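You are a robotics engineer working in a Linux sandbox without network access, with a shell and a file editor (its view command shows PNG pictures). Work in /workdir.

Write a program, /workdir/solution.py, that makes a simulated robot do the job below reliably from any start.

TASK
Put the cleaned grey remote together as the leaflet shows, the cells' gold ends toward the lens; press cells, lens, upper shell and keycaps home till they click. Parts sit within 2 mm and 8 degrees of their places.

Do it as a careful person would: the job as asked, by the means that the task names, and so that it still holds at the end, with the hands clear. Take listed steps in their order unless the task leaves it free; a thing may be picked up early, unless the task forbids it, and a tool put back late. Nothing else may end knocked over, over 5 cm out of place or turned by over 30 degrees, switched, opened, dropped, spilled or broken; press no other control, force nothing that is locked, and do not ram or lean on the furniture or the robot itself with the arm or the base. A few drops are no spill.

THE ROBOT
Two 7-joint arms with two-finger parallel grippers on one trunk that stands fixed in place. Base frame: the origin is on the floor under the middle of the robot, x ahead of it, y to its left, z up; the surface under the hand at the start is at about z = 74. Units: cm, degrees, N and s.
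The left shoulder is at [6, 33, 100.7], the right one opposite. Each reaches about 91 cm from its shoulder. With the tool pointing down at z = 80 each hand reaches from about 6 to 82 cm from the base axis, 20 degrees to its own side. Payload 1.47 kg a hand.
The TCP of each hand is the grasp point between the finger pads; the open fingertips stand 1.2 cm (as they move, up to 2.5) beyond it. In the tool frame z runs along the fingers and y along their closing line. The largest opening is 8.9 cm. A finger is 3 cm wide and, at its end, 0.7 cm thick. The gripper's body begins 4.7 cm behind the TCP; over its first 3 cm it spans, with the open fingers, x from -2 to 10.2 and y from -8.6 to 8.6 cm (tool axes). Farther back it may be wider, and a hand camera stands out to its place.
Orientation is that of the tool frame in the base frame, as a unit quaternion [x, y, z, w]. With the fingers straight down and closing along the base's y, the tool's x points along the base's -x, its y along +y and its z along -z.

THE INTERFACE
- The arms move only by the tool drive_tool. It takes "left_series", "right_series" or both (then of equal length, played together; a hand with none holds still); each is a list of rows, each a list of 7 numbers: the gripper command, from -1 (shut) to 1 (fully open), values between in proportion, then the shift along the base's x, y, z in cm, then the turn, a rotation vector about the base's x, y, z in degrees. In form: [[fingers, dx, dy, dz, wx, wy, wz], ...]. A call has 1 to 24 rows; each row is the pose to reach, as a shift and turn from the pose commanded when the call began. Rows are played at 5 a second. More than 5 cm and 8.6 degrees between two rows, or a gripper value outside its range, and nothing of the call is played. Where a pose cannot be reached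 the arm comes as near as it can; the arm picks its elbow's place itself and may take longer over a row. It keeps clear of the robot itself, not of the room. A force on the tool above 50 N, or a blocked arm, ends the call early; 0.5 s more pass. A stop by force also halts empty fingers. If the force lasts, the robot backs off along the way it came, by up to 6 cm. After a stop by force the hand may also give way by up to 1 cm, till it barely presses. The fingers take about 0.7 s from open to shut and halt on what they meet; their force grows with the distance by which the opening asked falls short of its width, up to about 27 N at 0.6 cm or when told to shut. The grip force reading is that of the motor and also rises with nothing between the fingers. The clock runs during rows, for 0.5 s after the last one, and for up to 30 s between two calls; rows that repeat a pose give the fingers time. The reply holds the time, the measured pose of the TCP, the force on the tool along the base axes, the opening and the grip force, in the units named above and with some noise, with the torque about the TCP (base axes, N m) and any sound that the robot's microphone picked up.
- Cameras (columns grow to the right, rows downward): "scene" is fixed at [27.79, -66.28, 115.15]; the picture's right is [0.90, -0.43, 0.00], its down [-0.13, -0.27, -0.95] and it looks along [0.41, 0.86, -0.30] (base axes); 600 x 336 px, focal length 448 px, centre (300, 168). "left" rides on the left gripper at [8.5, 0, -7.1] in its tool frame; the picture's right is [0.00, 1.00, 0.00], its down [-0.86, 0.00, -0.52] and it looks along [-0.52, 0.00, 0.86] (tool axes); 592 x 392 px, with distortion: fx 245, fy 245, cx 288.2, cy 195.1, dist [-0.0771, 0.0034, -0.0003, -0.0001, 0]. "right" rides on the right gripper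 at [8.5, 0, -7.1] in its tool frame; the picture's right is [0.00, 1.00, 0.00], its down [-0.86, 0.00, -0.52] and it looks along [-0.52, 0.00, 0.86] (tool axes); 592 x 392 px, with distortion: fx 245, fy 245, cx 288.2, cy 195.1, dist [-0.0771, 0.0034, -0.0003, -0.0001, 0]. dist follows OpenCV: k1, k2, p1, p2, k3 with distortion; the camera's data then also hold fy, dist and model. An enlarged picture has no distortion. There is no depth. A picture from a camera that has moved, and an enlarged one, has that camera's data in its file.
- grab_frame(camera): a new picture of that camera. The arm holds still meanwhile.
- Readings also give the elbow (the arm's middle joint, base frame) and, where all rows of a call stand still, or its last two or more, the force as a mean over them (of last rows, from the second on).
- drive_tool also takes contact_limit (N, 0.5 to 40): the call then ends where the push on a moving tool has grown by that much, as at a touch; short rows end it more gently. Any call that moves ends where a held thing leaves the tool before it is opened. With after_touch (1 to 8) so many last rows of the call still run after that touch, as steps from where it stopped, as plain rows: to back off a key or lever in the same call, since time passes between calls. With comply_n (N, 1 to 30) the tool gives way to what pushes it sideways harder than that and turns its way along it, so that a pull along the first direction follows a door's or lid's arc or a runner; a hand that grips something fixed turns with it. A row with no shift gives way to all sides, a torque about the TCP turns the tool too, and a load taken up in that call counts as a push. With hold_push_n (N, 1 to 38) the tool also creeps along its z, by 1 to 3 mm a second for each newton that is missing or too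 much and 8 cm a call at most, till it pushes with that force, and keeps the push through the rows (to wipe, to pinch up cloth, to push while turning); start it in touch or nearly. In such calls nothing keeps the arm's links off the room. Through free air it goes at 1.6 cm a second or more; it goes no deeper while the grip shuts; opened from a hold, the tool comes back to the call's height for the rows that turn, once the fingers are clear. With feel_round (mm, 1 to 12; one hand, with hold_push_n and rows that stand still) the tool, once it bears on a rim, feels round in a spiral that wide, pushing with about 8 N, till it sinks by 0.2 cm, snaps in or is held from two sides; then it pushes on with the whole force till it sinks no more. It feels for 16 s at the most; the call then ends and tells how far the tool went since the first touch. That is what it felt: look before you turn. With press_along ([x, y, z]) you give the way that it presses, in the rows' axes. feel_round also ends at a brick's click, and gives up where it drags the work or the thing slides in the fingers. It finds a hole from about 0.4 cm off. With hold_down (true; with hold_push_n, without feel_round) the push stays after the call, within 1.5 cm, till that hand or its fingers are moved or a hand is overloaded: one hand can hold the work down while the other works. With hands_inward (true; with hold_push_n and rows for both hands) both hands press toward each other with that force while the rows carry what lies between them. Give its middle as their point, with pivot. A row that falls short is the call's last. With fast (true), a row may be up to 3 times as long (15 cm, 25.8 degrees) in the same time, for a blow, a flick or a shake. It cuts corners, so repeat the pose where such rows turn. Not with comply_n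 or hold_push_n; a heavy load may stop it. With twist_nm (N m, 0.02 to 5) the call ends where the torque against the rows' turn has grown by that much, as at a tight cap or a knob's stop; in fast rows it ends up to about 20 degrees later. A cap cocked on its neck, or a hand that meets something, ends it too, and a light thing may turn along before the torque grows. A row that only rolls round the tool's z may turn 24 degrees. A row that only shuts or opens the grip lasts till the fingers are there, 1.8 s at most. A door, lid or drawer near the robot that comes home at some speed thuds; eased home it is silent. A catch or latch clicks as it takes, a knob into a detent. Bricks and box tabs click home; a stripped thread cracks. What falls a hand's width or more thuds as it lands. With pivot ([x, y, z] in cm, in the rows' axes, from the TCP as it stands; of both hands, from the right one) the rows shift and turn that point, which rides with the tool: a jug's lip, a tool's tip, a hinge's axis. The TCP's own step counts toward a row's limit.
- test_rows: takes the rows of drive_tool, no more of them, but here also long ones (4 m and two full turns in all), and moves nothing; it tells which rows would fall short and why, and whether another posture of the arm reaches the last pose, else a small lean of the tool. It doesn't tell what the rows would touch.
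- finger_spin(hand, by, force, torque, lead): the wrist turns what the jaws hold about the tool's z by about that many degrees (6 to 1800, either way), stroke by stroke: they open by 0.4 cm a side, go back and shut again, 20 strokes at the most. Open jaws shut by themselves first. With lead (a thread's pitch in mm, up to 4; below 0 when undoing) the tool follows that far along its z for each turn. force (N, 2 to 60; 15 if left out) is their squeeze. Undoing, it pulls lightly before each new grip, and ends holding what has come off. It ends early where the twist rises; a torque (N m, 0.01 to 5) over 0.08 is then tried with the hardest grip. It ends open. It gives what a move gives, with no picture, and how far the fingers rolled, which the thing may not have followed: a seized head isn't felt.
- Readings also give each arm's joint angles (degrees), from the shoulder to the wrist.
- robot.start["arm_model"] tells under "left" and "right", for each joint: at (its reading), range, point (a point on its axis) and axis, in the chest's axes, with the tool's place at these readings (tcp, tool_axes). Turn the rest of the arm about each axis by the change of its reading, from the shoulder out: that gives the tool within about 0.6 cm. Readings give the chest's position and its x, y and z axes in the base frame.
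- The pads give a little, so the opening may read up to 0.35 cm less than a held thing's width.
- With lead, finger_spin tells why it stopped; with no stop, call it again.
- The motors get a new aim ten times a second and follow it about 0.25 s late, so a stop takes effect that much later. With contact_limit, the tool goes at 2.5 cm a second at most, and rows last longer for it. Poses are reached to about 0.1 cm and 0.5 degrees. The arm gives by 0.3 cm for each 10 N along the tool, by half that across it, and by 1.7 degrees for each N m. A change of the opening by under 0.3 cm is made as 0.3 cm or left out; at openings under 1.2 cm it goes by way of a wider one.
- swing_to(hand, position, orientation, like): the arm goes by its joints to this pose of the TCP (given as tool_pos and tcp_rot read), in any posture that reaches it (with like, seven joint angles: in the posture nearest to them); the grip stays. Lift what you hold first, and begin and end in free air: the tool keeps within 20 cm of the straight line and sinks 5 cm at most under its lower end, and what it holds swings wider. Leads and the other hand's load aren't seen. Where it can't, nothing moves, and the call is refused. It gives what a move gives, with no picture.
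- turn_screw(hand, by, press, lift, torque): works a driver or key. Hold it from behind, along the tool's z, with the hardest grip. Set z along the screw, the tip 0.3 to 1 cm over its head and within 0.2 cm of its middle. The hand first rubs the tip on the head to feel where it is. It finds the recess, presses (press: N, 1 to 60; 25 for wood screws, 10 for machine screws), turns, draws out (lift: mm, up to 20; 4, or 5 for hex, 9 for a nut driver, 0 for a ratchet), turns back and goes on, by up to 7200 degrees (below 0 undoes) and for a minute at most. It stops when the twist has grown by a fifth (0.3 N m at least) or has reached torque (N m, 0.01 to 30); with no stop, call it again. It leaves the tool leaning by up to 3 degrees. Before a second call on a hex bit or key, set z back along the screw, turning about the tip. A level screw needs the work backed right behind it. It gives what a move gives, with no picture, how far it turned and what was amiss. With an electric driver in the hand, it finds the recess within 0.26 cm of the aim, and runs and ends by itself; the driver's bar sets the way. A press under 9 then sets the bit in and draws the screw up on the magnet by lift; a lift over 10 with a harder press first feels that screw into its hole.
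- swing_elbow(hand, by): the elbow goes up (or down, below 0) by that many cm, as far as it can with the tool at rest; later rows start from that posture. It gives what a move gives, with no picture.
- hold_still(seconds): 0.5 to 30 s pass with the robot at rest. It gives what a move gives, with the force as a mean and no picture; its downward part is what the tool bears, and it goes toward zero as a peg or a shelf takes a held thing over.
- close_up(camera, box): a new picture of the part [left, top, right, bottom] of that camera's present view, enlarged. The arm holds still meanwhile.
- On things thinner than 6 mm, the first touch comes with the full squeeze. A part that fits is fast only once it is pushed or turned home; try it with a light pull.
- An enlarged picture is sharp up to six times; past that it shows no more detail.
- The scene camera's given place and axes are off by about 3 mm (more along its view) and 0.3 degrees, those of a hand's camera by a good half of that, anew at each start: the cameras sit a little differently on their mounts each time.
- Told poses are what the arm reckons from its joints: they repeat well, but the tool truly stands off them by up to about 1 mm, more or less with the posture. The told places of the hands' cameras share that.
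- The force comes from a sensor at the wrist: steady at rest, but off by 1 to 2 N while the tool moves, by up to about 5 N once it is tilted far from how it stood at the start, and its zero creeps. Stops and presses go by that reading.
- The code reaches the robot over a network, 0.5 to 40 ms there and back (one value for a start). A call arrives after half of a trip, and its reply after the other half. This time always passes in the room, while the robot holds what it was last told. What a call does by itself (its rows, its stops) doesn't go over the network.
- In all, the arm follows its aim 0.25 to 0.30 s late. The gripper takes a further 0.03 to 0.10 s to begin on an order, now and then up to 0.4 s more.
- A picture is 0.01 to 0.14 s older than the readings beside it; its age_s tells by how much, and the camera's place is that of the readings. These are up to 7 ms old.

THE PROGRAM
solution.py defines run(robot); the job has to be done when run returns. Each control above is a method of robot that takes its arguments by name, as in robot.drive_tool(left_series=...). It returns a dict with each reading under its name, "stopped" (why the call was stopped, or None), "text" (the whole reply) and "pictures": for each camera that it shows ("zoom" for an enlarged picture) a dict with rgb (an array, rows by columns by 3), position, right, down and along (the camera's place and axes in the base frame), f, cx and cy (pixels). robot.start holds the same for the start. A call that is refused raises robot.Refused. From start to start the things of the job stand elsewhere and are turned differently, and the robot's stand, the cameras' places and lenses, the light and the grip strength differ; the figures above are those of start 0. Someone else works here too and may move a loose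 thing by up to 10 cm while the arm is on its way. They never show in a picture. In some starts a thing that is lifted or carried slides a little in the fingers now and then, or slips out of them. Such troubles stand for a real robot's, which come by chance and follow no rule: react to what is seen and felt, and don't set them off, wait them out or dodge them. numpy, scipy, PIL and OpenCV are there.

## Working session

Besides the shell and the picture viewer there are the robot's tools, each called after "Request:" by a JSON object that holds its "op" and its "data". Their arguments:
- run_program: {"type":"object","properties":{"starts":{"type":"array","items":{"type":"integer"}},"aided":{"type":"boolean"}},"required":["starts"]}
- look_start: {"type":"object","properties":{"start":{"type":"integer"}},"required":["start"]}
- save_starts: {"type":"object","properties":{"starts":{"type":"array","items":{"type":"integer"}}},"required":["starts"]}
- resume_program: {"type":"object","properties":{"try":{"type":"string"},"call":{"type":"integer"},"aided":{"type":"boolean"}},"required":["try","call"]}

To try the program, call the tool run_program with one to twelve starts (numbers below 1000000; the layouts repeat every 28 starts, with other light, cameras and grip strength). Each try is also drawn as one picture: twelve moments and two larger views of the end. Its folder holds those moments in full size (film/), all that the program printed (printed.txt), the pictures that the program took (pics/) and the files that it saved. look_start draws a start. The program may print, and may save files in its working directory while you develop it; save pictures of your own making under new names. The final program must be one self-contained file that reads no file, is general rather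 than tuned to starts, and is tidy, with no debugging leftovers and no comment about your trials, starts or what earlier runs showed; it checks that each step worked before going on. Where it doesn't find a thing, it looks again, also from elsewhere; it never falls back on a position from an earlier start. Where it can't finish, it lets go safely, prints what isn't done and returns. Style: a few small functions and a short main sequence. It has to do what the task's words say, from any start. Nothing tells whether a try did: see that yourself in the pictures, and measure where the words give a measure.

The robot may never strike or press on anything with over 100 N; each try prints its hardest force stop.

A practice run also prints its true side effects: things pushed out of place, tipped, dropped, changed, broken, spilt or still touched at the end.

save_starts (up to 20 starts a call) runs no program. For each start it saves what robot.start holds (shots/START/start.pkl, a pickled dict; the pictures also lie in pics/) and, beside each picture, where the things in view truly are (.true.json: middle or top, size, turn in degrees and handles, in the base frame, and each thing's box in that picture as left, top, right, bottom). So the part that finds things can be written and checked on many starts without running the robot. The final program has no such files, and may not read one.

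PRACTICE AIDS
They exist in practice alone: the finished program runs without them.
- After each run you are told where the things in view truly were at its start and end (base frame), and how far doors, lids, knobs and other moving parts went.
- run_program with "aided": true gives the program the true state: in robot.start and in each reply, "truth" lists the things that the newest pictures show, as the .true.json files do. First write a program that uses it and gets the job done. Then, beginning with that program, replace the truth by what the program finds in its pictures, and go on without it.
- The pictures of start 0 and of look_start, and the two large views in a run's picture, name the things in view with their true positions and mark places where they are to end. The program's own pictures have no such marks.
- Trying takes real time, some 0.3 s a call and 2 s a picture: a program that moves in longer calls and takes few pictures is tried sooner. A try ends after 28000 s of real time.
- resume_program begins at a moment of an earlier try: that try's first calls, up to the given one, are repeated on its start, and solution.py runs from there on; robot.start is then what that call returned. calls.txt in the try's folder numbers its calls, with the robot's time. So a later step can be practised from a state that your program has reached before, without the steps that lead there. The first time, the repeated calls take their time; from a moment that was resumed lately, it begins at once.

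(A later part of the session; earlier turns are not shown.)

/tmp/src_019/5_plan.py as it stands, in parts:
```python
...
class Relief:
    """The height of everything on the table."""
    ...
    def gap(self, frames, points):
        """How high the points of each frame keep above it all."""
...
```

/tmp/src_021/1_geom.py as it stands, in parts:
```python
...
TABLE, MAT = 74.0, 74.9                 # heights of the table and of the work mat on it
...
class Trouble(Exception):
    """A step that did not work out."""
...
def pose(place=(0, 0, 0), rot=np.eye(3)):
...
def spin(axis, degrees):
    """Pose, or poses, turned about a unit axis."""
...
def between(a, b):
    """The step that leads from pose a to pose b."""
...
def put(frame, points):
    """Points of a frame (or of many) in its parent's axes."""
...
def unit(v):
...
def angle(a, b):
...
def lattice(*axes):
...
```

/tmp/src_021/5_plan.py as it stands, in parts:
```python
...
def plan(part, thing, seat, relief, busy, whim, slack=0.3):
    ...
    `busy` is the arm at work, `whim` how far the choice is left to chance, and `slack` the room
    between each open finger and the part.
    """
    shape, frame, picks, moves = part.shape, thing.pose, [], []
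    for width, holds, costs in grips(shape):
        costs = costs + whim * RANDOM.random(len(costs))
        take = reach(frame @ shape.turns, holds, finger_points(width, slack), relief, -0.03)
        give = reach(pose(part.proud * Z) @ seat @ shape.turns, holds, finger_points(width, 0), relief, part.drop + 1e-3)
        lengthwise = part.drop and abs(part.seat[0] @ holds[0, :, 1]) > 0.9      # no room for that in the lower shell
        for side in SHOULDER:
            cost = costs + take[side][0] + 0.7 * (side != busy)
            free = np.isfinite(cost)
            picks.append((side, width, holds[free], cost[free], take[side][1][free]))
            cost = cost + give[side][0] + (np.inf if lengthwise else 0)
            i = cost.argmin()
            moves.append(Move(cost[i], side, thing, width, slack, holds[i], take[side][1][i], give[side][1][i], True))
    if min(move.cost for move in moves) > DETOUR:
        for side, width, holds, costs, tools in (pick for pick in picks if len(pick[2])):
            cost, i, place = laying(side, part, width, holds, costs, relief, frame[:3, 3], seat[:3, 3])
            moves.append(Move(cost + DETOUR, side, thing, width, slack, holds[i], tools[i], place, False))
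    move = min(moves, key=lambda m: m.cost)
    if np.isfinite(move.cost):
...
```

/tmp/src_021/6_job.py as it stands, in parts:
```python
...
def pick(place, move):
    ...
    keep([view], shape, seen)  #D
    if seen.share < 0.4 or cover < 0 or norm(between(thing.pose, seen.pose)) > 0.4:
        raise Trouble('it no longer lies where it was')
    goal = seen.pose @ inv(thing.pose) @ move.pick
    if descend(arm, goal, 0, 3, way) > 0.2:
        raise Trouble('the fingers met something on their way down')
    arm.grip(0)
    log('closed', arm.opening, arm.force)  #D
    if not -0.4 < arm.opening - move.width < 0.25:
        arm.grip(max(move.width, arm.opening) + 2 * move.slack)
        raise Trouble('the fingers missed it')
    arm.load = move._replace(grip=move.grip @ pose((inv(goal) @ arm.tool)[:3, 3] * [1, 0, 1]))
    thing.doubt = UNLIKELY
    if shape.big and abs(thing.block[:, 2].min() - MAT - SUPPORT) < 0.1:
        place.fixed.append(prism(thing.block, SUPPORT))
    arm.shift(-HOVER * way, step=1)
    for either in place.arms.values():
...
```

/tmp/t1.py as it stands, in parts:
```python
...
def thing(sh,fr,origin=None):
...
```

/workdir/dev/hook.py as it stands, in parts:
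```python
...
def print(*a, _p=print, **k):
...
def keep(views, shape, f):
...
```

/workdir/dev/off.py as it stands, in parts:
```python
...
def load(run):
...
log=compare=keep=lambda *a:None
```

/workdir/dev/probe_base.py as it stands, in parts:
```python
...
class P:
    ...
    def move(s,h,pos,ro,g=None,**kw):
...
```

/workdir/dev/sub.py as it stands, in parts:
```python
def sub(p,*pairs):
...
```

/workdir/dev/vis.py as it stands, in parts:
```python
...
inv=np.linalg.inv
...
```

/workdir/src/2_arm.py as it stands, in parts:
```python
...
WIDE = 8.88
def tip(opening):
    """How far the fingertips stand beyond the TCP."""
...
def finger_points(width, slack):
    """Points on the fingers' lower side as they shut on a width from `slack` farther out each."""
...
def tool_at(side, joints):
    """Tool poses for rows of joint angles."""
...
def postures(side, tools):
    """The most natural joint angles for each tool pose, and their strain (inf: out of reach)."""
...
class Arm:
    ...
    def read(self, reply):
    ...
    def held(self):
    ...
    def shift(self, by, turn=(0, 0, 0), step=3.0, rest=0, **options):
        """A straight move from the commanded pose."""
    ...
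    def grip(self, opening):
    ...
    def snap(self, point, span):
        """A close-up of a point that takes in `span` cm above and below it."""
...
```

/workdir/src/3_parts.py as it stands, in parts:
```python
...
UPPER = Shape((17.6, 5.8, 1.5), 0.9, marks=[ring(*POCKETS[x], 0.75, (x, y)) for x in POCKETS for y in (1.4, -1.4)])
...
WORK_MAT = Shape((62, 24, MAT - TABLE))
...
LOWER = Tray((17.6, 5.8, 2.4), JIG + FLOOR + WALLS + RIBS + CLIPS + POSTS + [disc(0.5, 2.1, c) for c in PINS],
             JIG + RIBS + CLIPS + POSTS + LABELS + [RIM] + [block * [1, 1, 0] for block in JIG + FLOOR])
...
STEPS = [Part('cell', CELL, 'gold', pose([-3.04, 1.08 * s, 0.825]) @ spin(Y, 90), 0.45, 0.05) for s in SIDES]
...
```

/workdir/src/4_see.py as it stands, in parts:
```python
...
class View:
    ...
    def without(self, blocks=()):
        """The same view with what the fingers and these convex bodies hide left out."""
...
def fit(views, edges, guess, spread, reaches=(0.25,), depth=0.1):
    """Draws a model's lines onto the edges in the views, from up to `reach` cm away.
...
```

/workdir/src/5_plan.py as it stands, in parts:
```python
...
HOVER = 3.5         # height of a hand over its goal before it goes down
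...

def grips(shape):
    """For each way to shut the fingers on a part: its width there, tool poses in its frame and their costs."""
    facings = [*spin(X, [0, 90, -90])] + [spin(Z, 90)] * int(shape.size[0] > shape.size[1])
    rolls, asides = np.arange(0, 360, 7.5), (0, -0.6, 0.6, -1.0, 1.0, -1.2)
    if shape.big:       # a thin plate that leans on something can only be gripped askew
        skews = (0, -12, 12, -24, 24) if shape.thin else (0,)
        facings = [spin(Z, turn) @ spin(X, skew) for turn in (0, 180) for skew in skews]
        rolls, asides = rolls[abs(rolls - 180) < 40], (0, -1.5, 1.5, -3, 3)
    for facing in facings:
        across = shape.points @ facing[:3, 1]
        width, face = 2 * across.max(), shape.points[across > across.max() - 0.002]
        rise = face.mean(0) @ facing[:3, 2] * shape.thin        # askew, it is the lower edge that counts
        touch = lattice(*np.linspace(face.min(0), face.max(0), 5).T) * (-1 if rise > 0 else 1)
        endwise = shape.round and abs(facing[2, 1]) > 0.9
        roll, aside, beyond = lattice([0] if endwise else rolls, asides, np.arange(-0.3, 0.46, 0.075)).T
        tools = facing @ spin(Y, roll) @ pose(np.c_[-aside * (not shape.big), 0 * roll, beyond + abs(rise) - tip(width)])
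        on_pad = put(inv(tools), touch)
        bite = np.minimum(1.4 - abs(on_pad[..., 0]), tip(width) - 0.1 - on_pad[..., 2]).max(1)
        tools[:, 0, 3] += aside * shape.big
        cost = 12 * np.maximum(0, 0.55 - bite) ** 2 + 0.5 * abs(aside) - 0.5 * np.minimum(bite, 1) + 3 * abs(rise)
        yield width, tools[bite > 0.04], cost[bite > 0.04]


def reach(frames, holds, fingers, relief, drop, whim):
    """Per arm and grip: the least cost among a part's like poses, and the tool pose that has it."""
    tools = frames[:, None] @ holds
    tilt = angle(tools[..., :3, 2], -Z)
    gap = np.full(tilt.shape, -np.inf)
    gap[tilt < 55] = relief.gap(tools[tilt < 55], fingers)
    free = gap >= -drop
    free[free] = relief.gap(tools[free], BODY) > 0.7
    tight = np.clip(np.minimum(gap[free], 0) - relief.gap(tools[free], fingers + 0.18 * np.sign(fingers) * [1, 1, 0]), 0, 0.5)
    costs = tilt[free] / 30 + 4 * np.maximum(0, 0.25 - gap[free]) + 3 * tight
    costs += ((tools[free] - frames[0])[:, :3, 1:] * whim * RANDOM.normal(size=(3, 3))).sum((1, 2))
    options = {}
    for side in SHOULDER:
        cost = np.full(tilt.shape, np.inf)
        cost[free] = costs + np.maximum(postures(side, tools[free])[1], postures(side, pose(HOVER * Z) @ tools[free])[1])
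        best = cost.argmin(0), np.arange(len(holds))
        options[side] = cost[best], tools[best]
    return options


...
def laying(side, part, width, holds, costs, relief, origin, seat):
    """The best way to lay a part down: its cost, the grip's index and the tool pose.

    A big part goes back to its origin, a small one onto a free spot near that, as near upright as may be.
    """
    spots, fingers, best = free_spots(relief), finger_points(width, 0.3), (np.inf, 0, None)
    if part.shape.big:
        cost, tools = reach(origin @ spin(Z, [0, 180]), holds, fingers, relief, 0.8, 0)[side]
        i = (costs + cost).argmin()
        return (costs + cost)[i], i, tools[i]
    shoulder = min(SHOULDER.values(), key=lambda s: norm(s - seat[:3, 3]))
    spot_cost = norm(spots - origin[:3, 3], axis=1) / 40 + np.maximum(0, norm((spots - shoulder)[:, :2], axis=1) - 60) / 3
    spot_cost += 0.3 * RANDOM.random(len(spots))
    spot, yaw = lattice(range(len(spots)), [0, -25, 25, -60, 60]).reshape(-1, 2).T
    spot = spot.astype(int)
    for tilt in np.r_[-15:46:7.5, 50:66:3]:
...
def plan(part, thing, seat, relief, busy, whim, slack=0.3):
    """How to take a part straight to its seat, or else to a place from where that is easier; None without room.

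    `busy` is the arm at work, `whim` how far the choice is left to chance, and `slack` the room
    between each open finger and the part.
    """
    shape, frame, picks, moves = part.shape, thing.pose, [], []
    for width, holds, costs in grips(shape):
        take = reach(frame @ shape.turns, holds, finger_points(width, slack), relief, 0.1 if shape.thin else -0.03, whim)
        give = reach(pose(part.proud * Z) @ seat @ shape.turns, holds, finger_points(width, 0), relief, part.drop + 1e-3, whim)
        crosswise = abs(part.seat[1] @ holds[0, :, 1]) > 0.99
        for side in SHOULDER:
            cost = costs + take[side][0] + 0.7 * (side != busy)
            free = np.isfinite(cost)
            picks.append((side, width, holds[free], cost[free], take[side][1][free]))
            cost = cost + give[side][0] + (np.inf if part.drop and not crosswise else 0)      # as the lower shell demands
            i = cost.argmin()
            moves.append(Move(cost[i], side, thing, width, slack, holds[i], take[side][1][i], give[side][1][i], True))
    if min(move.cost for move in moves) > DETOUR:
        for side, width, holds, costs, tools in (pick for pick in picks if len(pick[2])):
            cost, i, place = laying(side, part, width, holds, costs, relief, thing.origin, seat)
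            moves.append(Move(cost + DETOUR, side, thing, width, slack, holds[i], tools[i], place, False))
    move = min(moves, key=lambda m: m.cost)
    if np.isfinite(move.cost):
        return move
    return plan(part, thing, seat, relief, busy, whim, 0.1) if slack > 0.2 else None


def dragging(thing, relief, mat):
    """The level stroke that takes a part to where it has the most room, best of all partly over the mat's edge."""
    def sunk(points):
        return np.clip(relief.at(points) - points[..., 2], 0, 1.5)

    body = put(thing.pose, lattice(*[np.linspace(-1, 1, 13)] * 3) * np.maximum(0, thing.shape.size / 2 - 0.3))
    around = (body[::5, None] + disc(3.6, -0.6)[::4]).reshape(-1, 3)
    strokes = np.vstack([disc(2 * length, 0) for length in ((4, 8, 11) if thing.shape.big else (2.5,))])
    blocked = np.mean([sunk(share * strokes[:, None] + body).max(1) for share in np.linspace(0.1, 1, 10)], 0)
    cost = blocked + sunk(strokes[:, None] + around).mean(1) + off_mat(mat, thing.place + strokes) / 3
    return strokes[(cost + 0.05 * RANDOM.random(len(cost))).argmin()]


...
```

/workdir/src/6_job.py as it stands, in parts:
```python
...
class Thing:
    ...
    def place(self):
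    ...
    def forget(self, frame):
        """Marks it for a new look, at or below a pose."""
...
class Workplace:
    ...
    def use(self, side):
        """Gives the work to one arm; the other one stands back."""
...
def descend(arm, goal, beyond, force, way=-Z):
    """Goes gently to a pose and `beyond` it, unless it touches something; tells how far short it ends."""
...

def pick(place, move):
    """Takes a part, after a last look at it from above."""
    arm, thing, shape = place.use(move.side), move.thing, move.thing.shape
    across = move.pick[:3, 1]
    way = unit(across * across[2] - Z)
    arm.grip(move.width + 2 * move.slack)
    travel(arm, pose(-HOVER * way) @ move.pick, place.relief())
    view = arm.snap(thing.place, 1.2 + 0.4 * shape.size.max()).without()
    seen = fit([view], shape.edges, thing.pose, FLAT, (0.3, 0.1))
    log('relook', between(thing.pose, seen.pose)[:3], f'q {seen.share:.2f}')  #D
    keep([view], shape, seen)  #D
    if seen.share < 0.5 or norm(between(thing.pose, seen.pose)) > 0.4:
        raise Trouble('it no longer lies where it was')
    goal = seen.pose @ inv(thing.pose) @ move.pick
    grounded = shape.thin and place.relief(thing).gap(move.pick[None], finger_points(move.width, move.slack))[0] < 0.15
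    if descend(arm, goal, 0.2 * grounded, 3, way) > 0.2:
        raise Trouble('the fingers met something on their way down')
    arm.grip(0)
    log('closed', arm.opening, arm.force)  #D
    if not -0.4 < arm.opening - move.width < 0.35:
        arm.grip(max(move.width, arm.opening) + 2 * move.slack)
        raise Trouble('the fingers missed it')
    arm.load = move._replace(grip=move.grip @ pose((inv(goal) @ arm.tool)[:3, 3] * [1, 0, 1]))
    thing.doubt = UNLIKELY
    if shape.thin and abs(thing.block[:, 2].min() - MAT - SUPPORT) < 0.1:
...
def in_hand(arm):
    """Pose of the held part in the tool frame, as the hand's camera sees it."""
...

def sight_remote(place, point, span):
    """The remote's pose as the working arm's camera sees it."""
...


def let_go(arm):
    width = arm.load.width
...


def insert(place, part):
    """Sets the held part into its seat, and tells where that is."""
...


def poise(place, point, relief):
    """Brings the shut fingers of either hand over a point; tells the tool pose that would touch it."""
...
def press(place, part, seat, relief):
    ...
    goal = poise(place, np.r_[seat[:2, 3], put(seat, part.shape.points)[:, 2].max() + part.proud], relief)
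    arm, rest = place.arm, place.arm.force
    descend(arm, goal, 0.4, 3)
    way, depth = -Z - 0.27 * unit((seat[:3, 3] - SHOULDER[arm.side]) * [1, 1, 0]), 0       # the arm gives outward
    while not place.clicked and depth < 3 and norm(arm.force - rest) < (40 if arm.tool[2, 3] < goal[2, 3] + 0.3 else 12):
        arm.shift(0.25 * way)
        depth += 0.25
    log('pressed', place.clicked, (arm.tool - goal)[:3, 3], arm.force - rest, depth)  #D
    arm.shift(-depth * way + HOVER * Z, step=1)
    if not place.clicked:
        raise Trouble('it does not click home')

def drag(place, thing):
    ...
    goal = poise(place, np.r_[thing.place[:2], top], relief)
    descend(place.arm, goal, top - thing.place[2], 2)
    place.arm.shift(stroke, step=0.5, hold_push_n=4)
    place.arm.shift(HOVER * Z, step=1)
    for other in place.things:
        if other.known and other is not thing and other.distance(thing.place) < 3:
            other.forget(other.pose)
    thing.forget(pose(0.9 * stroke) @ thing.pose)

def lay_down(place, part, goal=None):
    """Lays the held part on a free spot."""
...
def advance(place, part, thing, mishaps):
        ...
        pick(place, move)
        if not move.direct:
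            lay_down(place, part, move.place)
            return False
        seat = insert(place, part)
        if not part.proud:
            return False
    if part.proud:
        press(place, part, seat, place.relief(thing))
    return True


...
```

```bash
cd /workdir && python3 - <<'EOF'
exec(open('/workdir/dev/sub.py').read())
s=open('/workdir/src/5_plan.py').read()
a=s.index('def grips(shape):'); b=s.index('def reach(')
s=s[:a]+'''def grips(shape):
    """For each way to shut the fingers on a part: its width there, tool poses in its frame and their costs."""
    facings = [*spin(X, [0, 90, -90])] + [spin(Z, 90)] * int(shape.size[0] > shape.size[1])
    rolls, asides = np.arange(0, 360, 7.5), (0, -0.6, 0.6, -1.0, 1.0, -1.2)
    if shape.big:
        facings, rolls, asides = spin(Z, [0, 180]), rolls[abs(rolls - 180) < 40], np.arange(-6, 6.5, 1)
    for facing in facings:
        across = shape.points @ facing[:3, 1]
        width, face = 2 * across.max(), shape.points[across > across.max() - 0.002]
        endwise = shape.round and abs(facing[2, 1]) > 0.9
        roll, aside, beyond = lattice([0] if endwise else rolls, asides, np.arange(-0.3, 0.46, 0.075)).T
        tools = facing @ spin(Y, roll) @ pose(np.c_[-aside * (not shape.big), 0 * roll, beyond - tip(width)])
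        touch = put(inv(tools), lattice(*np.linspace(face.min(0), face.max(0), 5).T))
        bite = np.minimum(1.4 - abs(touch[..., 0]), tip(width) - 0.1 - touch[..., 2]).max(1)
        tools[:, 0, 3] += aside * shape.big
        cost = 12 * np.maximum(0, 0.55 - bite) ** 2 + 0.5 * abs(aside) - 0.5 * np.minimum(bite, 1)
        firm = bite > (0.18 if shape.big else 0.05)
        yield width, tools[firm], cost[firm]


'''+s[b:]
open('/workdir/src/5_plan.py','w').write(s)
sub('src/5_plan.py',
("relief, 0.1 if shape.thin else -0.03, whim)","relief, 0.02 if shape.thin else -0.03, whim)"),
('''        crosswise = abs(part.seat[1] @ holds[0, :, 1]) > 0.99
''','''        lengthwise = part.drop and abs(part.seat[0] @ holds[0, :, 1]) > 0.9      # no room for that in the lower shell
'''),
('''(np.inf if part.drop and not crosswise else 0)      # as the lower shell demands''','''(np.inf if lengthwise else 0)'''),
("((4, 8, 11) if thing.shape.big else (2.5,))","(range(3, 14, 2) if thing.shape.big else (2.5,))"),
("relief, 0.8, 0)[side]","relief, 0.4, 0)[side]"))
s=open('src/6_job.py').read()
a=s.index('def sight_remote('); b=s.index('def let_go(')
s=s[:a]+'''def sight_remote(place, part, move):
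    """The remote's pose as the camera sees it from where the hand will bring the part."""
    arm = place.use(move.side)
    arm.grip(move.width + 2 * move.slack)
    travel(arm, pose(HOVER * Z) @ move.place, place.relief())
    upper = [thing for thing in place.seated if thing.shape is UPPER]
    shape, guess = (UPPER, upper[0].pose) if upper else (LOWER, place.remote)
    hidden = [thing.block for thing in place.seated[place.seated.index(upper[0]) + 1 if upper else 0:] + [move.thing]]
    view = arm.snap((place.remote @ part.seat)[:3, 3], 7 if part.shape.big else 4).without(hidden)
    seen = fit([view], shape.edges, guess, [0.15, 0.15, 0.003, 0.02, 0.02, 0.4], (0.3, 0.1))
    log('remote', between(guess, seen.pose)[:3], np.degrees(between(guess, seen.pose)[3:]), f'q {seen.share:.2f} d {seen.shifts[0, 2]:.2f}')  #D
    keep([view], shape, seen)  #D
    if seen.share < 0.42:
        raise Trouble('its seat is not to be made out')
    return seen.pose @ inv(guess) @ place.remote


def carry_crosswise(arm, goal, relief):
    """Takes a plate across the row of parts, so that it would fall onto them and not into a gap between."""
    ways = pose([arm.tool[:3, 3], goal[:3, 3]], (spin(Z, [90, -90]) @ goal)[:, None, :3, :3])
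    strains = [postures(arm.side, way)[1].max() + norm(way[0] - arm.tool) for way in ways]
    if np.isfinite(min(strains)) and norm((goal - arm.tool)[:2, 3]) > 3:
        for tool in ways[np.argmin(strains)]:
            travel(arm, tool, relief)


'''+s[b:]
a=s.index('def insert('); b=s.index('def poise(')
s=s[:a]+'''def insert(place, part, remote):
    """Sets the held part into its seat in the remote as sighted."""
    arm, relief = place.arm, place.relief()
    if part.shape.thin:
        carry_crosswise(arm, pose(HOVER * Z) @ arm.load.place, relief)
    travel(arm, pose(HOVER * Z) @ arm.load.place, relief)
    for offset in (0, 0.09, -0.09, 0.17, -0.17):        # along the line of sight, where the camera is least sure
        tools = pose(part.proud * Z) @ place.remote @ part.seat @ part.shape.turns @ inv(in_hand(arm))
        goal = min(tools, key=lambda tool: norm((tool - arm.tool)[:3, :3]))
        rest = max(0, -relief.gap(goal[None], finger_points(arm.load.width, 0))[0])
        goal = pose(offset * unit(goal[:3, 0] * [1, 1, 0])) @ remote @ inv(place.remote) @ goal
        if np.isinf(postures(arm.side, goal[None])[1][0]):
            break
        short = descend(arm, goal, 0.3, 2.5)
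        log('short', round(short, 2), 'rest', round(rest, 2))  #D
        if short < min(rest, part.drop + 0.1) + 0.2:
            return let_go(arm)
        arm.shift(HOVER * Z, step=1)
    raise Trouble('it does not go into its seat')


'''+s[b:]
open('src/6_job.py','w').write(s)
sub('src/6_job.py',
('''        pick(place, move)
        if not move.direct:
            lay_down(place, part, move.place)
            return False
        seat = insert(place, part)
        if not part.proud:
''','''        if not move.direct:
            pick(place, move)
            lay_down(place, part, move.place)
            return False
        remote = sight_remote(place, part, move)
        pick(place, move)
        insert(place, part, remote)
        seat = remote @ part.seat
        if not part.proud:
'''),
('''    descend(place.arm, goal, top - thing.place[2], 2)
    place.arm.shift(stroke, step=0.5, hold_push_n=4)
    place.arm.shift(HOVER * Z, step=1)
''','''    arm, rest = place.arm, place.arm.force
    descend(arm, goal, top - thing.place[2], 2)
    start, steps = arm.tool[:3, 3], int(norm(stroke) + 0.6)
    for _ in range(steps):
        arm.shift(stroke / steps, step=0.35, hold_push_n=3)
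        log('drag', arm.tool[:3, 3] - start, arm.force - rest)  #D
        if norm((arm.force - rest)[:2]) > 4.5 or arm.tool[2, 3] < start[2] - 0.5:      # caught, or slid off
            break
    arm.shift(HOVER * Z, step=1)
'''),
("    thing.forget(pose(0.9 * stroke) @ thing.pose)","    thing.forget(pose(0.85 * (arm.tool[:3, 3] - start) * [1, 1, 0]) @ thing.pose)"),
("if not -0.4 < arm.opening - move.width < 0.35:","if not -0.4 < arm.opening - move.width < 0.25:"))
EOF
cat > dev/inject.py <<'EOF'


# ---- fault injection (development only)
_R = np.random.default_rng()
_DONE = set()
P_BIG, P_SMALL = 1.0, 0.15
_insert, _travel = insert, travel
_F = dict(leg=None)
def insert(place, part, remote):
    key = len(place.seated); _F['leg'] = None
    if key not in _DONE:
        _DONE.add(key)
        if _R.random() < (P_BIG if part.shape.big else P_SMALL):
            _F.update(leg=_R.choice([0, 1, 1, 2]) if part.shape.thin else 0, part=part, place=place)
    try: return _insert(place, part, remote)
    finally: _F['leg'] = None
def travel(arm, goal, relief):
    if _F['leg'] is not None and arm.load:
        _F['leg'] -= 1
        if _F['leg'] < 0:
            _F['leg'] = None; part = _F['part']
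            f = _R.uniform(0, 1) ** (1 if part.shape.big else 0.4)
            mid = tool_at(arm.side, (arm.joints + f * (postures(arm.side, goal[None])[0][0] - arm.joints))[None])[0]
            mid[2, 3] = max(mid[2, 3], min(arm.tool[2, 3], goal[2, 3]))
            _travel(arm, mid, relief)
            log('!!! INJECT', part.name, f'{f:.2f}', (arm.held[:3, 3] - _F['place'].remote[:3, 3]), f'yaw {angle(arm.held[:3, 0], X):.0f}')
            c = float(np.clip((arm.load.width + 0.5) / WIDE * 2 - 1, -1, 1))
            arm.robot.drive_tool(**{arm.side + '_series': [[c, 0, 0, 0, 0, 0, 0]] * 3})
            arm.shift([0, 0, 0], rest=3)
    return _travel(arm, goal, relief)
EOF
cat > /tmp/t6.py <<'EOF'
exec(open('/tmp/t1.py').read().split('for x0')[0])
for x0,y0 in ((57,5),(57,15),(62,-5),(67,15),(67,-5)):
    R=pose([x0,y0,MAT]); M=pose([x0,y0,74.45])@spin(Z,90); mat=put(M,WORK_MAT.points)
    base=[mat]+[put(R,b) for b in LOWER.blocks]+[lattice([x0+14.2+k*0.56,x0+30],[-70,70],[75+k]) for k in range(26)]+[put(R@pose([0,9.8,.75]),UPPER.points)]
    rel=Relief(base)
    for part,dy in ((STEPS[3],18),(STEPS[4],26)):
        m=plan(part,thing(part.shape,R@pose([0,dy,.8])),R@part.seat,rel,'right',0)
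        a,g=pose(HOVER*Z)@m.pick,pose(HOVER*Z)@m.place
        ways = pose([a[:3, 3], g[:3, 3]], (spin(Z, [90, -90]) @ g)[:, None, :3, :3])
        st=[postures(m.side,w)[1].max() for w in ways]; w=ways[np.argmin(st)]
        T=np.array([a,*w,g]); q=postures(m.side,T)[0]; dev=[]
        for i in range(3):
            P=tool_at(m.side,np.linspace(q[i],q[i+1],11))[:,:3,3]; dev.append(P[5]-(P[0]+P[-1])/2)
        print(x0,y0,part.name,m.side,inv(m.grip)[:3,3].round(2),np.round(st,1),*np.round(dev,1))
EOF
OMP_NUM_THREADS=1 python3 /tmp/t6.py
```

```text
57 5 circuit board left [-0.   -0.    2.04] [0.4 0.3] [0. 0. 0.] [0.9 0.2 0. ] [ 0. -0.  0.]
57 5 key mat left [-0.   -0.    1.97] [0.4 0.3] [0. 0. 0.] [1.8 0.4 0.1] [ 0. -0. -0.]
57 15 circuit board left [-0.   -0.    2.04] [0.4 0.3] [0. 0. 0.] [0.8 0.1 0. ] [ 0. -0.  0.]
57 15 key mat left [-0.   -0.    1.97] [0.4 0.3] [0. 0. 0.] [ 1.6  0.2 -0. ] [0. 0. 0.]
62 -5 circuit board left [-0.   -0.    2.04] [0.4 0.2] [0. 0. 0.] [1.1 0.  0.1] [ 0. -0.  0.]
62 -5 key mat left [-0.   -0.    1.97] [0.4 0.3] [0. 0. 0.] [2.1 0.2 0.2] [ 0. -0.  0.]
67 15 circuit board left [-0.   -0.    2.04] [0.4 0.3] [0. 0. 0.] [0.7 0.1 0. ] [0. 0. 0.]
67 15 key mat left [-0.   -0.    1.97] [0.4 0.3] [0. 0. 0.] [ 1.4  0.1 -0. ] [ 0.  0. -0.]
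67 -5 circuit board left [ 2.   -0.    2.04] [0.9 0.7] [ 0. -0. -0.] [ 1.3 -0.1  0.1] [0. 0. 0.]
67 -5 key mat left [ 2.   -0.    1.97] [0.9 0.7] [-0. -0.  0.] [2.3 0.1 0.2] [-0.  0.  0.]
```

```bash
cd /workdir && ls && cat build.sh && wc -l src/*.py && cat src/1_geom.py src/2_arm.py
```

```text
__pycache__
bl.py
build.sh
dev
ks.py
lg.py
mont.py
pics
runs
shots
solution.py
src
st.py
start0
tab.py
#!/bin/bash
cd /workdir
if [ "$1" = final ]; then cat src/*.py | grep -v '#D$' > solution.py; else cat src/*.py dev/hook.py $1 > solution.py; fi
python3 -m py_compile solution.py && wc -l solution.py
  111 src/1_geom.py
  187 src/2_arm.py
  109 src/3_parts.py
  291 src/4_see.py
  200 src/5_plan.py
  484 src/6_job.py
 1382 total
"""Puts the remote together: cells, lens, board, key mat, upper shell, keycaps.

Lengths are in cm and angles in degrees. A pose is a 4x4 matrix in the base frame.
"""
from collections import namedtuple
from copy import copy
from itertools import product

import cv2
import numpy as np
from numpy.linalg import inv, norm
from scipy.linalg import block_diag
from scipy.ndimage import gaussian_filter1d
from scipy.spatial import ConvexHull
from scipy.spatial.transform import Rotation

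X, Y, Z = np.eye(3)
TABLE, MAT = 74.0, 74.9                 # heights of the table and of the work mat on it
SUPPORT = 0.7                           # height of the blocks under the circuit board and the key mat


class Trouble(Exception):
    """A step that did not work out."""


class Refusal(Trouble):
    """A move that the robot would not make."""


class Lost(Exception):
    """A part that cannot be found or fitted."""


# ---------------------------------------------------------------- geometry

def pose(place=(0, 0, 0), rot=np.eye(3)):
    place, rot = np.asarray(place, float), np.asarray(rot)
    out = np.zeros(np.broadcast_shapes(place.shape[:-1], rot.shape[:-2]) + (4, 4))
    out[..., :3, :3], out[..., :3, 3], out[..., 3, 3] = rot, place, 1
    return out


def spin(axis, degrees):
    """Pose, or poses, turned about a unit axis."""
    a = np.radians(degrees)[..., None, None]
    k = np.cross(np.eye(3), axis)
    return pose(rot=np.eye(3) + np.sin(a) * k + (1 - np.cos(a)) * (k @ k))


def moved(frames, steps):
    """Poses after small steps: a shift in cm and a turn about their own middle in radians."""
    return pose(frames[..., :3, 3] + steps[..., :3], Rotation.from_rotvec(steps[..., 3:]).as_matrix() @ frames[..., :3, :3])


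def between(a, b):
    """The step that leads from pose a to pose b."""
    return np.r_[b[:3, 3] - a[:3, 3], Rotation.from_matrix(b[:3, :3] @ a[:3, :3].T).as_rotvec()]


def put(frame, points):
    """Points of a frame (or of many) in its parent's axes."""
    return np.asarray(points) @ np.swapaxes(frame[..., :3, :3], -1, -2) + frame[..., None, :3, 3]


def unit(v):
    return v / (norm(v, axis=-1, keepdims=True) + 1e-12)


def angle(a, b):
    return np.degrees(np.arccos(np.clip((unit(a) * unit(b)).sum(-1), -1, 1)))


def lattice(*axes):
    return np.array(list(product(*axes)), float)


def ring(length, width, radius, z, centre=(0, 0)):
    """Level rectangle with round corners, counter-clockwise."""
    a = np.radians(np.linspace(0, 90, 9) + np.arange(0, 360, 90)[:, None])
    corner = np.array([[1, 1], [-1, 1], [-1, -1], [1, -1]]) * [length / 2 - radius, width / 2 - radius]
    xy = corner[:, None] + radius * np.stack([np.cos(a), np.sin(a)], -1) + centre
    return np.c_[xy.reshape(-1, 2), np.full(36, z)]


def disc(diameter, z, centre=(0, 0)):
    return ring(diameter, diameter, diameter / 2, z, centre)


def fill(image, points, value):
    """Paints the convex hull of the points, given in pixels."""
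    hull = cv2.convexHull(np.round(np.clip(points, -1e5, 1e5) * 16).astype(np.int32))
    cv2.fillConvexPoly(image, hull, value, cv2.LINE_8, 4)


class Relief:
    """The height of convex blocks over a level ground."""
    CORNER, CELL = np.array([-12, -75]), 0.05

    def __init__(self, blocks, ground=TABLE):
        self.height = np.full((3000, 2500), ground, np.float32)
        for block in sorted(blocks, key=lambda b: b[:, 2].max()):
            fill(self.height, (block[:, :2] - self.CORNER) / self.CELL, float(block[:, 2].max()))

    def at(self, points):
        i = np.clip(((points[..., :2] - self.CORNER) / self.CELL + 0.5).astype(int), 0, [2499, 2999])
        return self.height[i[..., 1], i[..., 0]]

    def gap(self, frames, points):
        """How high the points of each frame keep above it all."""
        batches = (put(some, points) for some in np.array_split(frames, len(frames) // 1000 + 1))
        return np.concatenate([(p[..., 2] - self.at(p)).min(-1) for p in batches])


# ---------------------------------------------------------------- arms and hands

SHOULDER = {'left': np.array([6, 33, 100.7]), 'right': np.array([6, -33, 100.7])}
MIRROR = {'left': np.array([-1, 1, -1, 1, -1, 1, -1]), 'right': np.ones(7)}
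UPPER_ARM, FOREARM, WRIST = np.array([[5.25, 0, 29.3], [-7.75, 0, 34.25], [-7.6, 0, 24.68]])
JOINT_LOW = np.array([-175, -116, -175, 23, -175, -95, -175])
JOINT_HIGH = np.array([175, 118, 175, 181, 175, 178, 175])
DOWN = spin(X, 180)                     # fingers down, camera on the far side
CAMERA = np.array([8.5, 0, -7.1])       # in the tool frame, as is BODY
BODY = np.vstack([
    lattice([-2, 2], [-8.6, 0, 8.6], [-4.7]), lattice([-1.5, 1.5], [-6.5, 6.5], [-2]),
    lattice([-3.8, 3.8], [-5.3, 5.3], [-10, -15, -22]), lattice([-5.6], [-2.5, 2.5], [-8.3, -12.3]),
    lattice([7, 10.3], [-2.3, 2.3], [-5.5]), lattice([12.6], [-2.3, 2.3], [-8, -11])])
WIDE = 8.88


def tip(opening):
    """How far the fingertips stand beyond the TCP."""
    return np.sqrt(5.5 ** 2 - ((opening - 1.8) / 2) ** 2) - 3


def finger_blocks(opening):
    """Corners of the convex pieces of both fingers: pads, plates, ribs and links."""
    y, z = opening / 2, tip(opening)
    pad = lattice([-1.4, 1.4], [y, y + 0.2], [z - 3.7, z - 0.1])
    plate = lattice([-1.5, 1.5], [y + 0.2, y + 0.7], [z - 3.8, z])
    rib = lattice([-0.75, 0.75], [y + 0.7, y + 1.4], [z - 3.8, z - 1])
    link = np.r_[lattice([-1.6, 1.6], [y, y + 2.3], [z - 3.4]), lattice([-2, 2], [0.7 * y, y + 5], [-4.7])]
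    return [block * [1, s, 1] for block in (pad, plate, rib, link) for s in (1, -1)]


def finger_points(width, slack):
    """Points on the fingers' lower side as they shut on a width from `slack` farther out each."""
    y, z = width / 2, tip(width)
    edge = [(x, z) for x in np.linspace(0.09, 1.35, 8)] + [(1.46, z - 0.04)]
    edge += [(1.5, z - h) for h in (0.2, 0.5, 0.9, 1.3, 1.8, 2.5, 3.8)]
    points = [(x, y + t, h) for x, h in edge for t in np.linspace(0.12, 0.7 + slack, 4)]
    points += list(product((0, 0.38, 0.75), y + slack + np.array([0.9, 1.15, 1.38]), [z - 1]))
    points += list(product([1.6], [y + 0.3, y + 2.3], [z - 3.5]))
    return np.vstack([np.array(points) * [a, b, 1] for a in (1, -1) for b in (1, -1)])


def finger_edges(view, frame):
    """The outline of the pads and fingertips as the hand's camera sees it."""
    lines = [(-1.4, 0, -0.3), (-1.4, 0, -1.8)], [(-1.2, 0, -0.1), (1.2, 0, -0.1)], [(1.46, 0.27, -0.04), (1.46, 0.62, -0.04)]
    lines = (np.array(lines) + [0, view.opening / 2, tip(view.opening)])
    start, end = np.r_[lines, lines * [1, -1, 1]].transpose(1, 0, 2)
    return np.linspace(start, end, 25).reshape(-1, 3), np.tile(unit(end - start), (25, 1))


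def tool_at(side, joints):
    """Tool poses for rows of joint angles."""
    q = (joints * MIRROR[side]).T
    elbow = pose(SHOULDER[side]) @ spin(Z, q[0]) @ spin(Y, q[1]) @ spin(Z, q[2]) @ pose(UPPER_ARM)
    wrist = elbow @ spin(Y, q[3]) @ pose(FOREARM) @ spin(Z, q[4]) @ spin(Y, q[5])
    return wrist @ pose(WRIST) @ spin(Z, q[6] + 180)


def postures(side, tools):
    """The most natural joint angles for each tool pose, and their strain (inf: out of reach)."""
    def direction(v):
        return np.degrees(np.arctan2(v[..., 0], v[..., 2]))

    flange = tools[:, None] @ spin(Z, 180)
    t = np.einsum('nji,nj->ni', flange[:, 0, :3, :3], tools[:, :3, 3] - SHOULDER[side])[:, None]
    q5 = np.array([0, -20, 20, -45, 45.]) + np.zeros((len(tools), 1))
    arm = np.zeros(q5.shape + (3,))
    a, b = norm(UPPER_ARM), norm(FOREARM)
    for _ in range(5):
        y = -np.sin(np.radians(q5)) * arm[..., 0]
        square = t[..., 0] ** 2 + t[..., 1] ** 2 - y ** 2
        x = -np.sqrt(np.maximum(square, 0))
        span = np.stack([x, y, t[..., 2] + 0 * x], -1) - WRIST
        bend = np.degrees(np.arccos(np.clip(((span ** 2).sum(-1) - a * a - b * b) / (2 * a * b), -1, 1)))
        q4 = direction(UPPER_ARM) - direction(FOREARM) + bend
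        arm = spin(Y, -q4)[..., :3, :3] @ UPPER_ARM + FOREARM
    q7 = np.degrees(np.arctan2(y, x) - np.arctan2(t[..., 1], t[..., 0]))
    q6 = np.degrees(np.arctan2(np.cos(np.radians(q5)) * arm[..., 0], arm[..., 2])) - direction(span)
    r = flange @ spin(Z, -q7) @ spin(Y, -q6) @ spin(Z, -q5) @ spin(Y, -q4)
    lean = np.where(r[..., 2, 0] > 0, -1, 1)
    q1, q2, q3 = np.degrees([np.arctan2(lean * r[..., 1, 2], lean * r[..., 0, 2]),
                             lean * np.arccos(np.clip(r[..., 2, 2], -1, 1)),
                             np.arctan2(lean * r[..., 2, 1], -lean * r[..., 2, 0])])
    q = (np.stack([q1, q2, q3, q4, q5, q6, q7], -1) * MIRROR[side] + 180) % 360 - 180
    room = np.minimum(q - JOINT_LOW, JOINT_HIGH - q).min(-1)
    wrist = tools[:, None, 2, 3] - (flange @ spin(Z, -q7))[..., 2, :3] @ WRIST
    strain = (abs(q3) + abs(q5)) / 60 + abs(q[..., 6]) / 300 + np.maximum(0, 35 - room) / 12
    strain += np.maximum(0, 12 - abs(q[..., 5])) / 12
    strain[(room < 14) | (square < 1) | (abs(q3) > 70) | (wrist < TABLE + 7)] = np.inf
    best = np.arange(len(q)), strain.argmin(1)
    return q[best], strain[best]


def heading(side, point):
    """Direction from a shoulder to a point, seen from above."""
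    d = point - SHOULDER[side]
    return np.degrees(np.arctan2(d[..., 1], d[..., 0]))


class Arm:
    def __init__(self, robot, side):
        self.robot, self.side = robot, side
        self.camera = CAMERA            # until it is gauged
        self.gain = np.full(3, 1 / 220, np.float32)
        self.load = None                # the move whose part is in the fingers
        self.clicked = False
        self.read(robot.start)
        self.home = self.tool
        self.command = min(1.0, self.opening / WIDE * 2 - 1)

    def call(self, control, **arguments):
        try:
            self.read(getattr(self.robot, control)(**arguments))
        except self.robot.Refused as refusal:
            raise Refusal(refusal)

    def read(self, reply):
        side = self.side
        self.tool = pose(reply[side + '_tool_pos'], Rotation.from_quat(reply[side + '_tcp_rot']).as_matrix())
        self.joints = np.array(reply[side + '_joint angles'])
        self.force = np.array(reply[side + '_contact_force'])
        self.opening = reply[side + '_opening']
        self.stopped = reply.get('stopped')
        self.clicked |= any(word in str(reply.get('heard')) for word in ('snap', 'click'))
        if self.load and self.opening < self.load.width - 0.45:
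            self.unload()
            raise Trouble('it slipped out of the fingers')

    @property
    def held(self):
        return self.tool @ inv(self.load.grip)

    def unload(self):
        self.load.thing.forget(self.held)
        self.load = None

    def shift(self, by, turn=(0, 0, 0), step=3.0, rest=0, **options):
        """A straight move from the commanded pose."""
        n = int(np.clip(np.ceil(max(norm(by) / step, norm(turn) / 7)), 1, 24 - rest))
        rows = [[self.command, *(np.r_[by, turn] * min(k / n, 1)).tolist()] for k in range(1, n + rest + 1)]
        self.call('drive_tool', **{self.side + '_series': rows}, **options)

    def line(self, goal, **options):
        """A straight move that makes up the way from the measured pose to the goal."""
        step = between(self.tool, goal)
        self.shift(step[:3], np.degrees(step[3:]), **options)

    def settle(self, goal, within=0.05):
        """Goes to a pose in free air, and again while friction in the joints leaves the hand beside it."""
        for _ in range(4):
            self.line(goal, step=1.5)
            if norm((self.tool - goal)[:2, 3]) < within:
                return

    def grip(self, opening):
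        command = float(np.clip(opening / WIDE * 2 - 1, -1, 1))
        if command != self.command:
            self.command = command
            self.shift([0, 0, 0], rest=1)

    def swing(self, goal, joints):
        for _ in range(3):
            try:
                self.call('swing_to', hand=self.side, position=goal[:3, 3].tolist(), like=joints.tolist(),
                          orientation=Rotation.from_matrix(goal[:3, :3]).as_quat().tolist())
            except Refusal:
                log('REFUSED swing', self.joints, joints, goal[:3, 3])  #D
                self.line(goal, contact_limit=10)
            self.call('hold_still', seconds=0.5)        # the arm creeps on for a moment
            if norm(self.tool[:3, 3] - goal[:3, 3]) < 0.5:
                return
        raise Trouble(f'the {self.side} arm is held up')

    def snap(self, point, span):
        """A close-up of a point that takes in `span` cm above and below it."""
        x, y, z = put(inv(self.tool), [point])[0] - self.camera
        depth = -0.517 * x + 0.856 * z
        uv = np.array([y, -0.856 * x - 0.517 * z]) / depth
        lens = self.robot.start['pictures'][self.side]
        size = np.array(lens['rgb'].shape[1::-1])
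        half = size / 2 * np.clip(2 * lens['f'] * span / depth * np.sqrt(1 + uv @ uv) / size[1], 1 / 6, 0.97)
        middle = [lens['cx'], lens['cy']] + lens['f'] * uv * (1 + lens.get('dist', [0])[0] * uv @ uv)
        middle = np.clip(middle, half + 0.1, size - half - 0.1)
        reply = self.robot.close_up(camera=self.side, box=[*(middle - half).tolist(), *(middle + half).tolist()])
        return View(reply['pictures']['zoom'], self, point)
```

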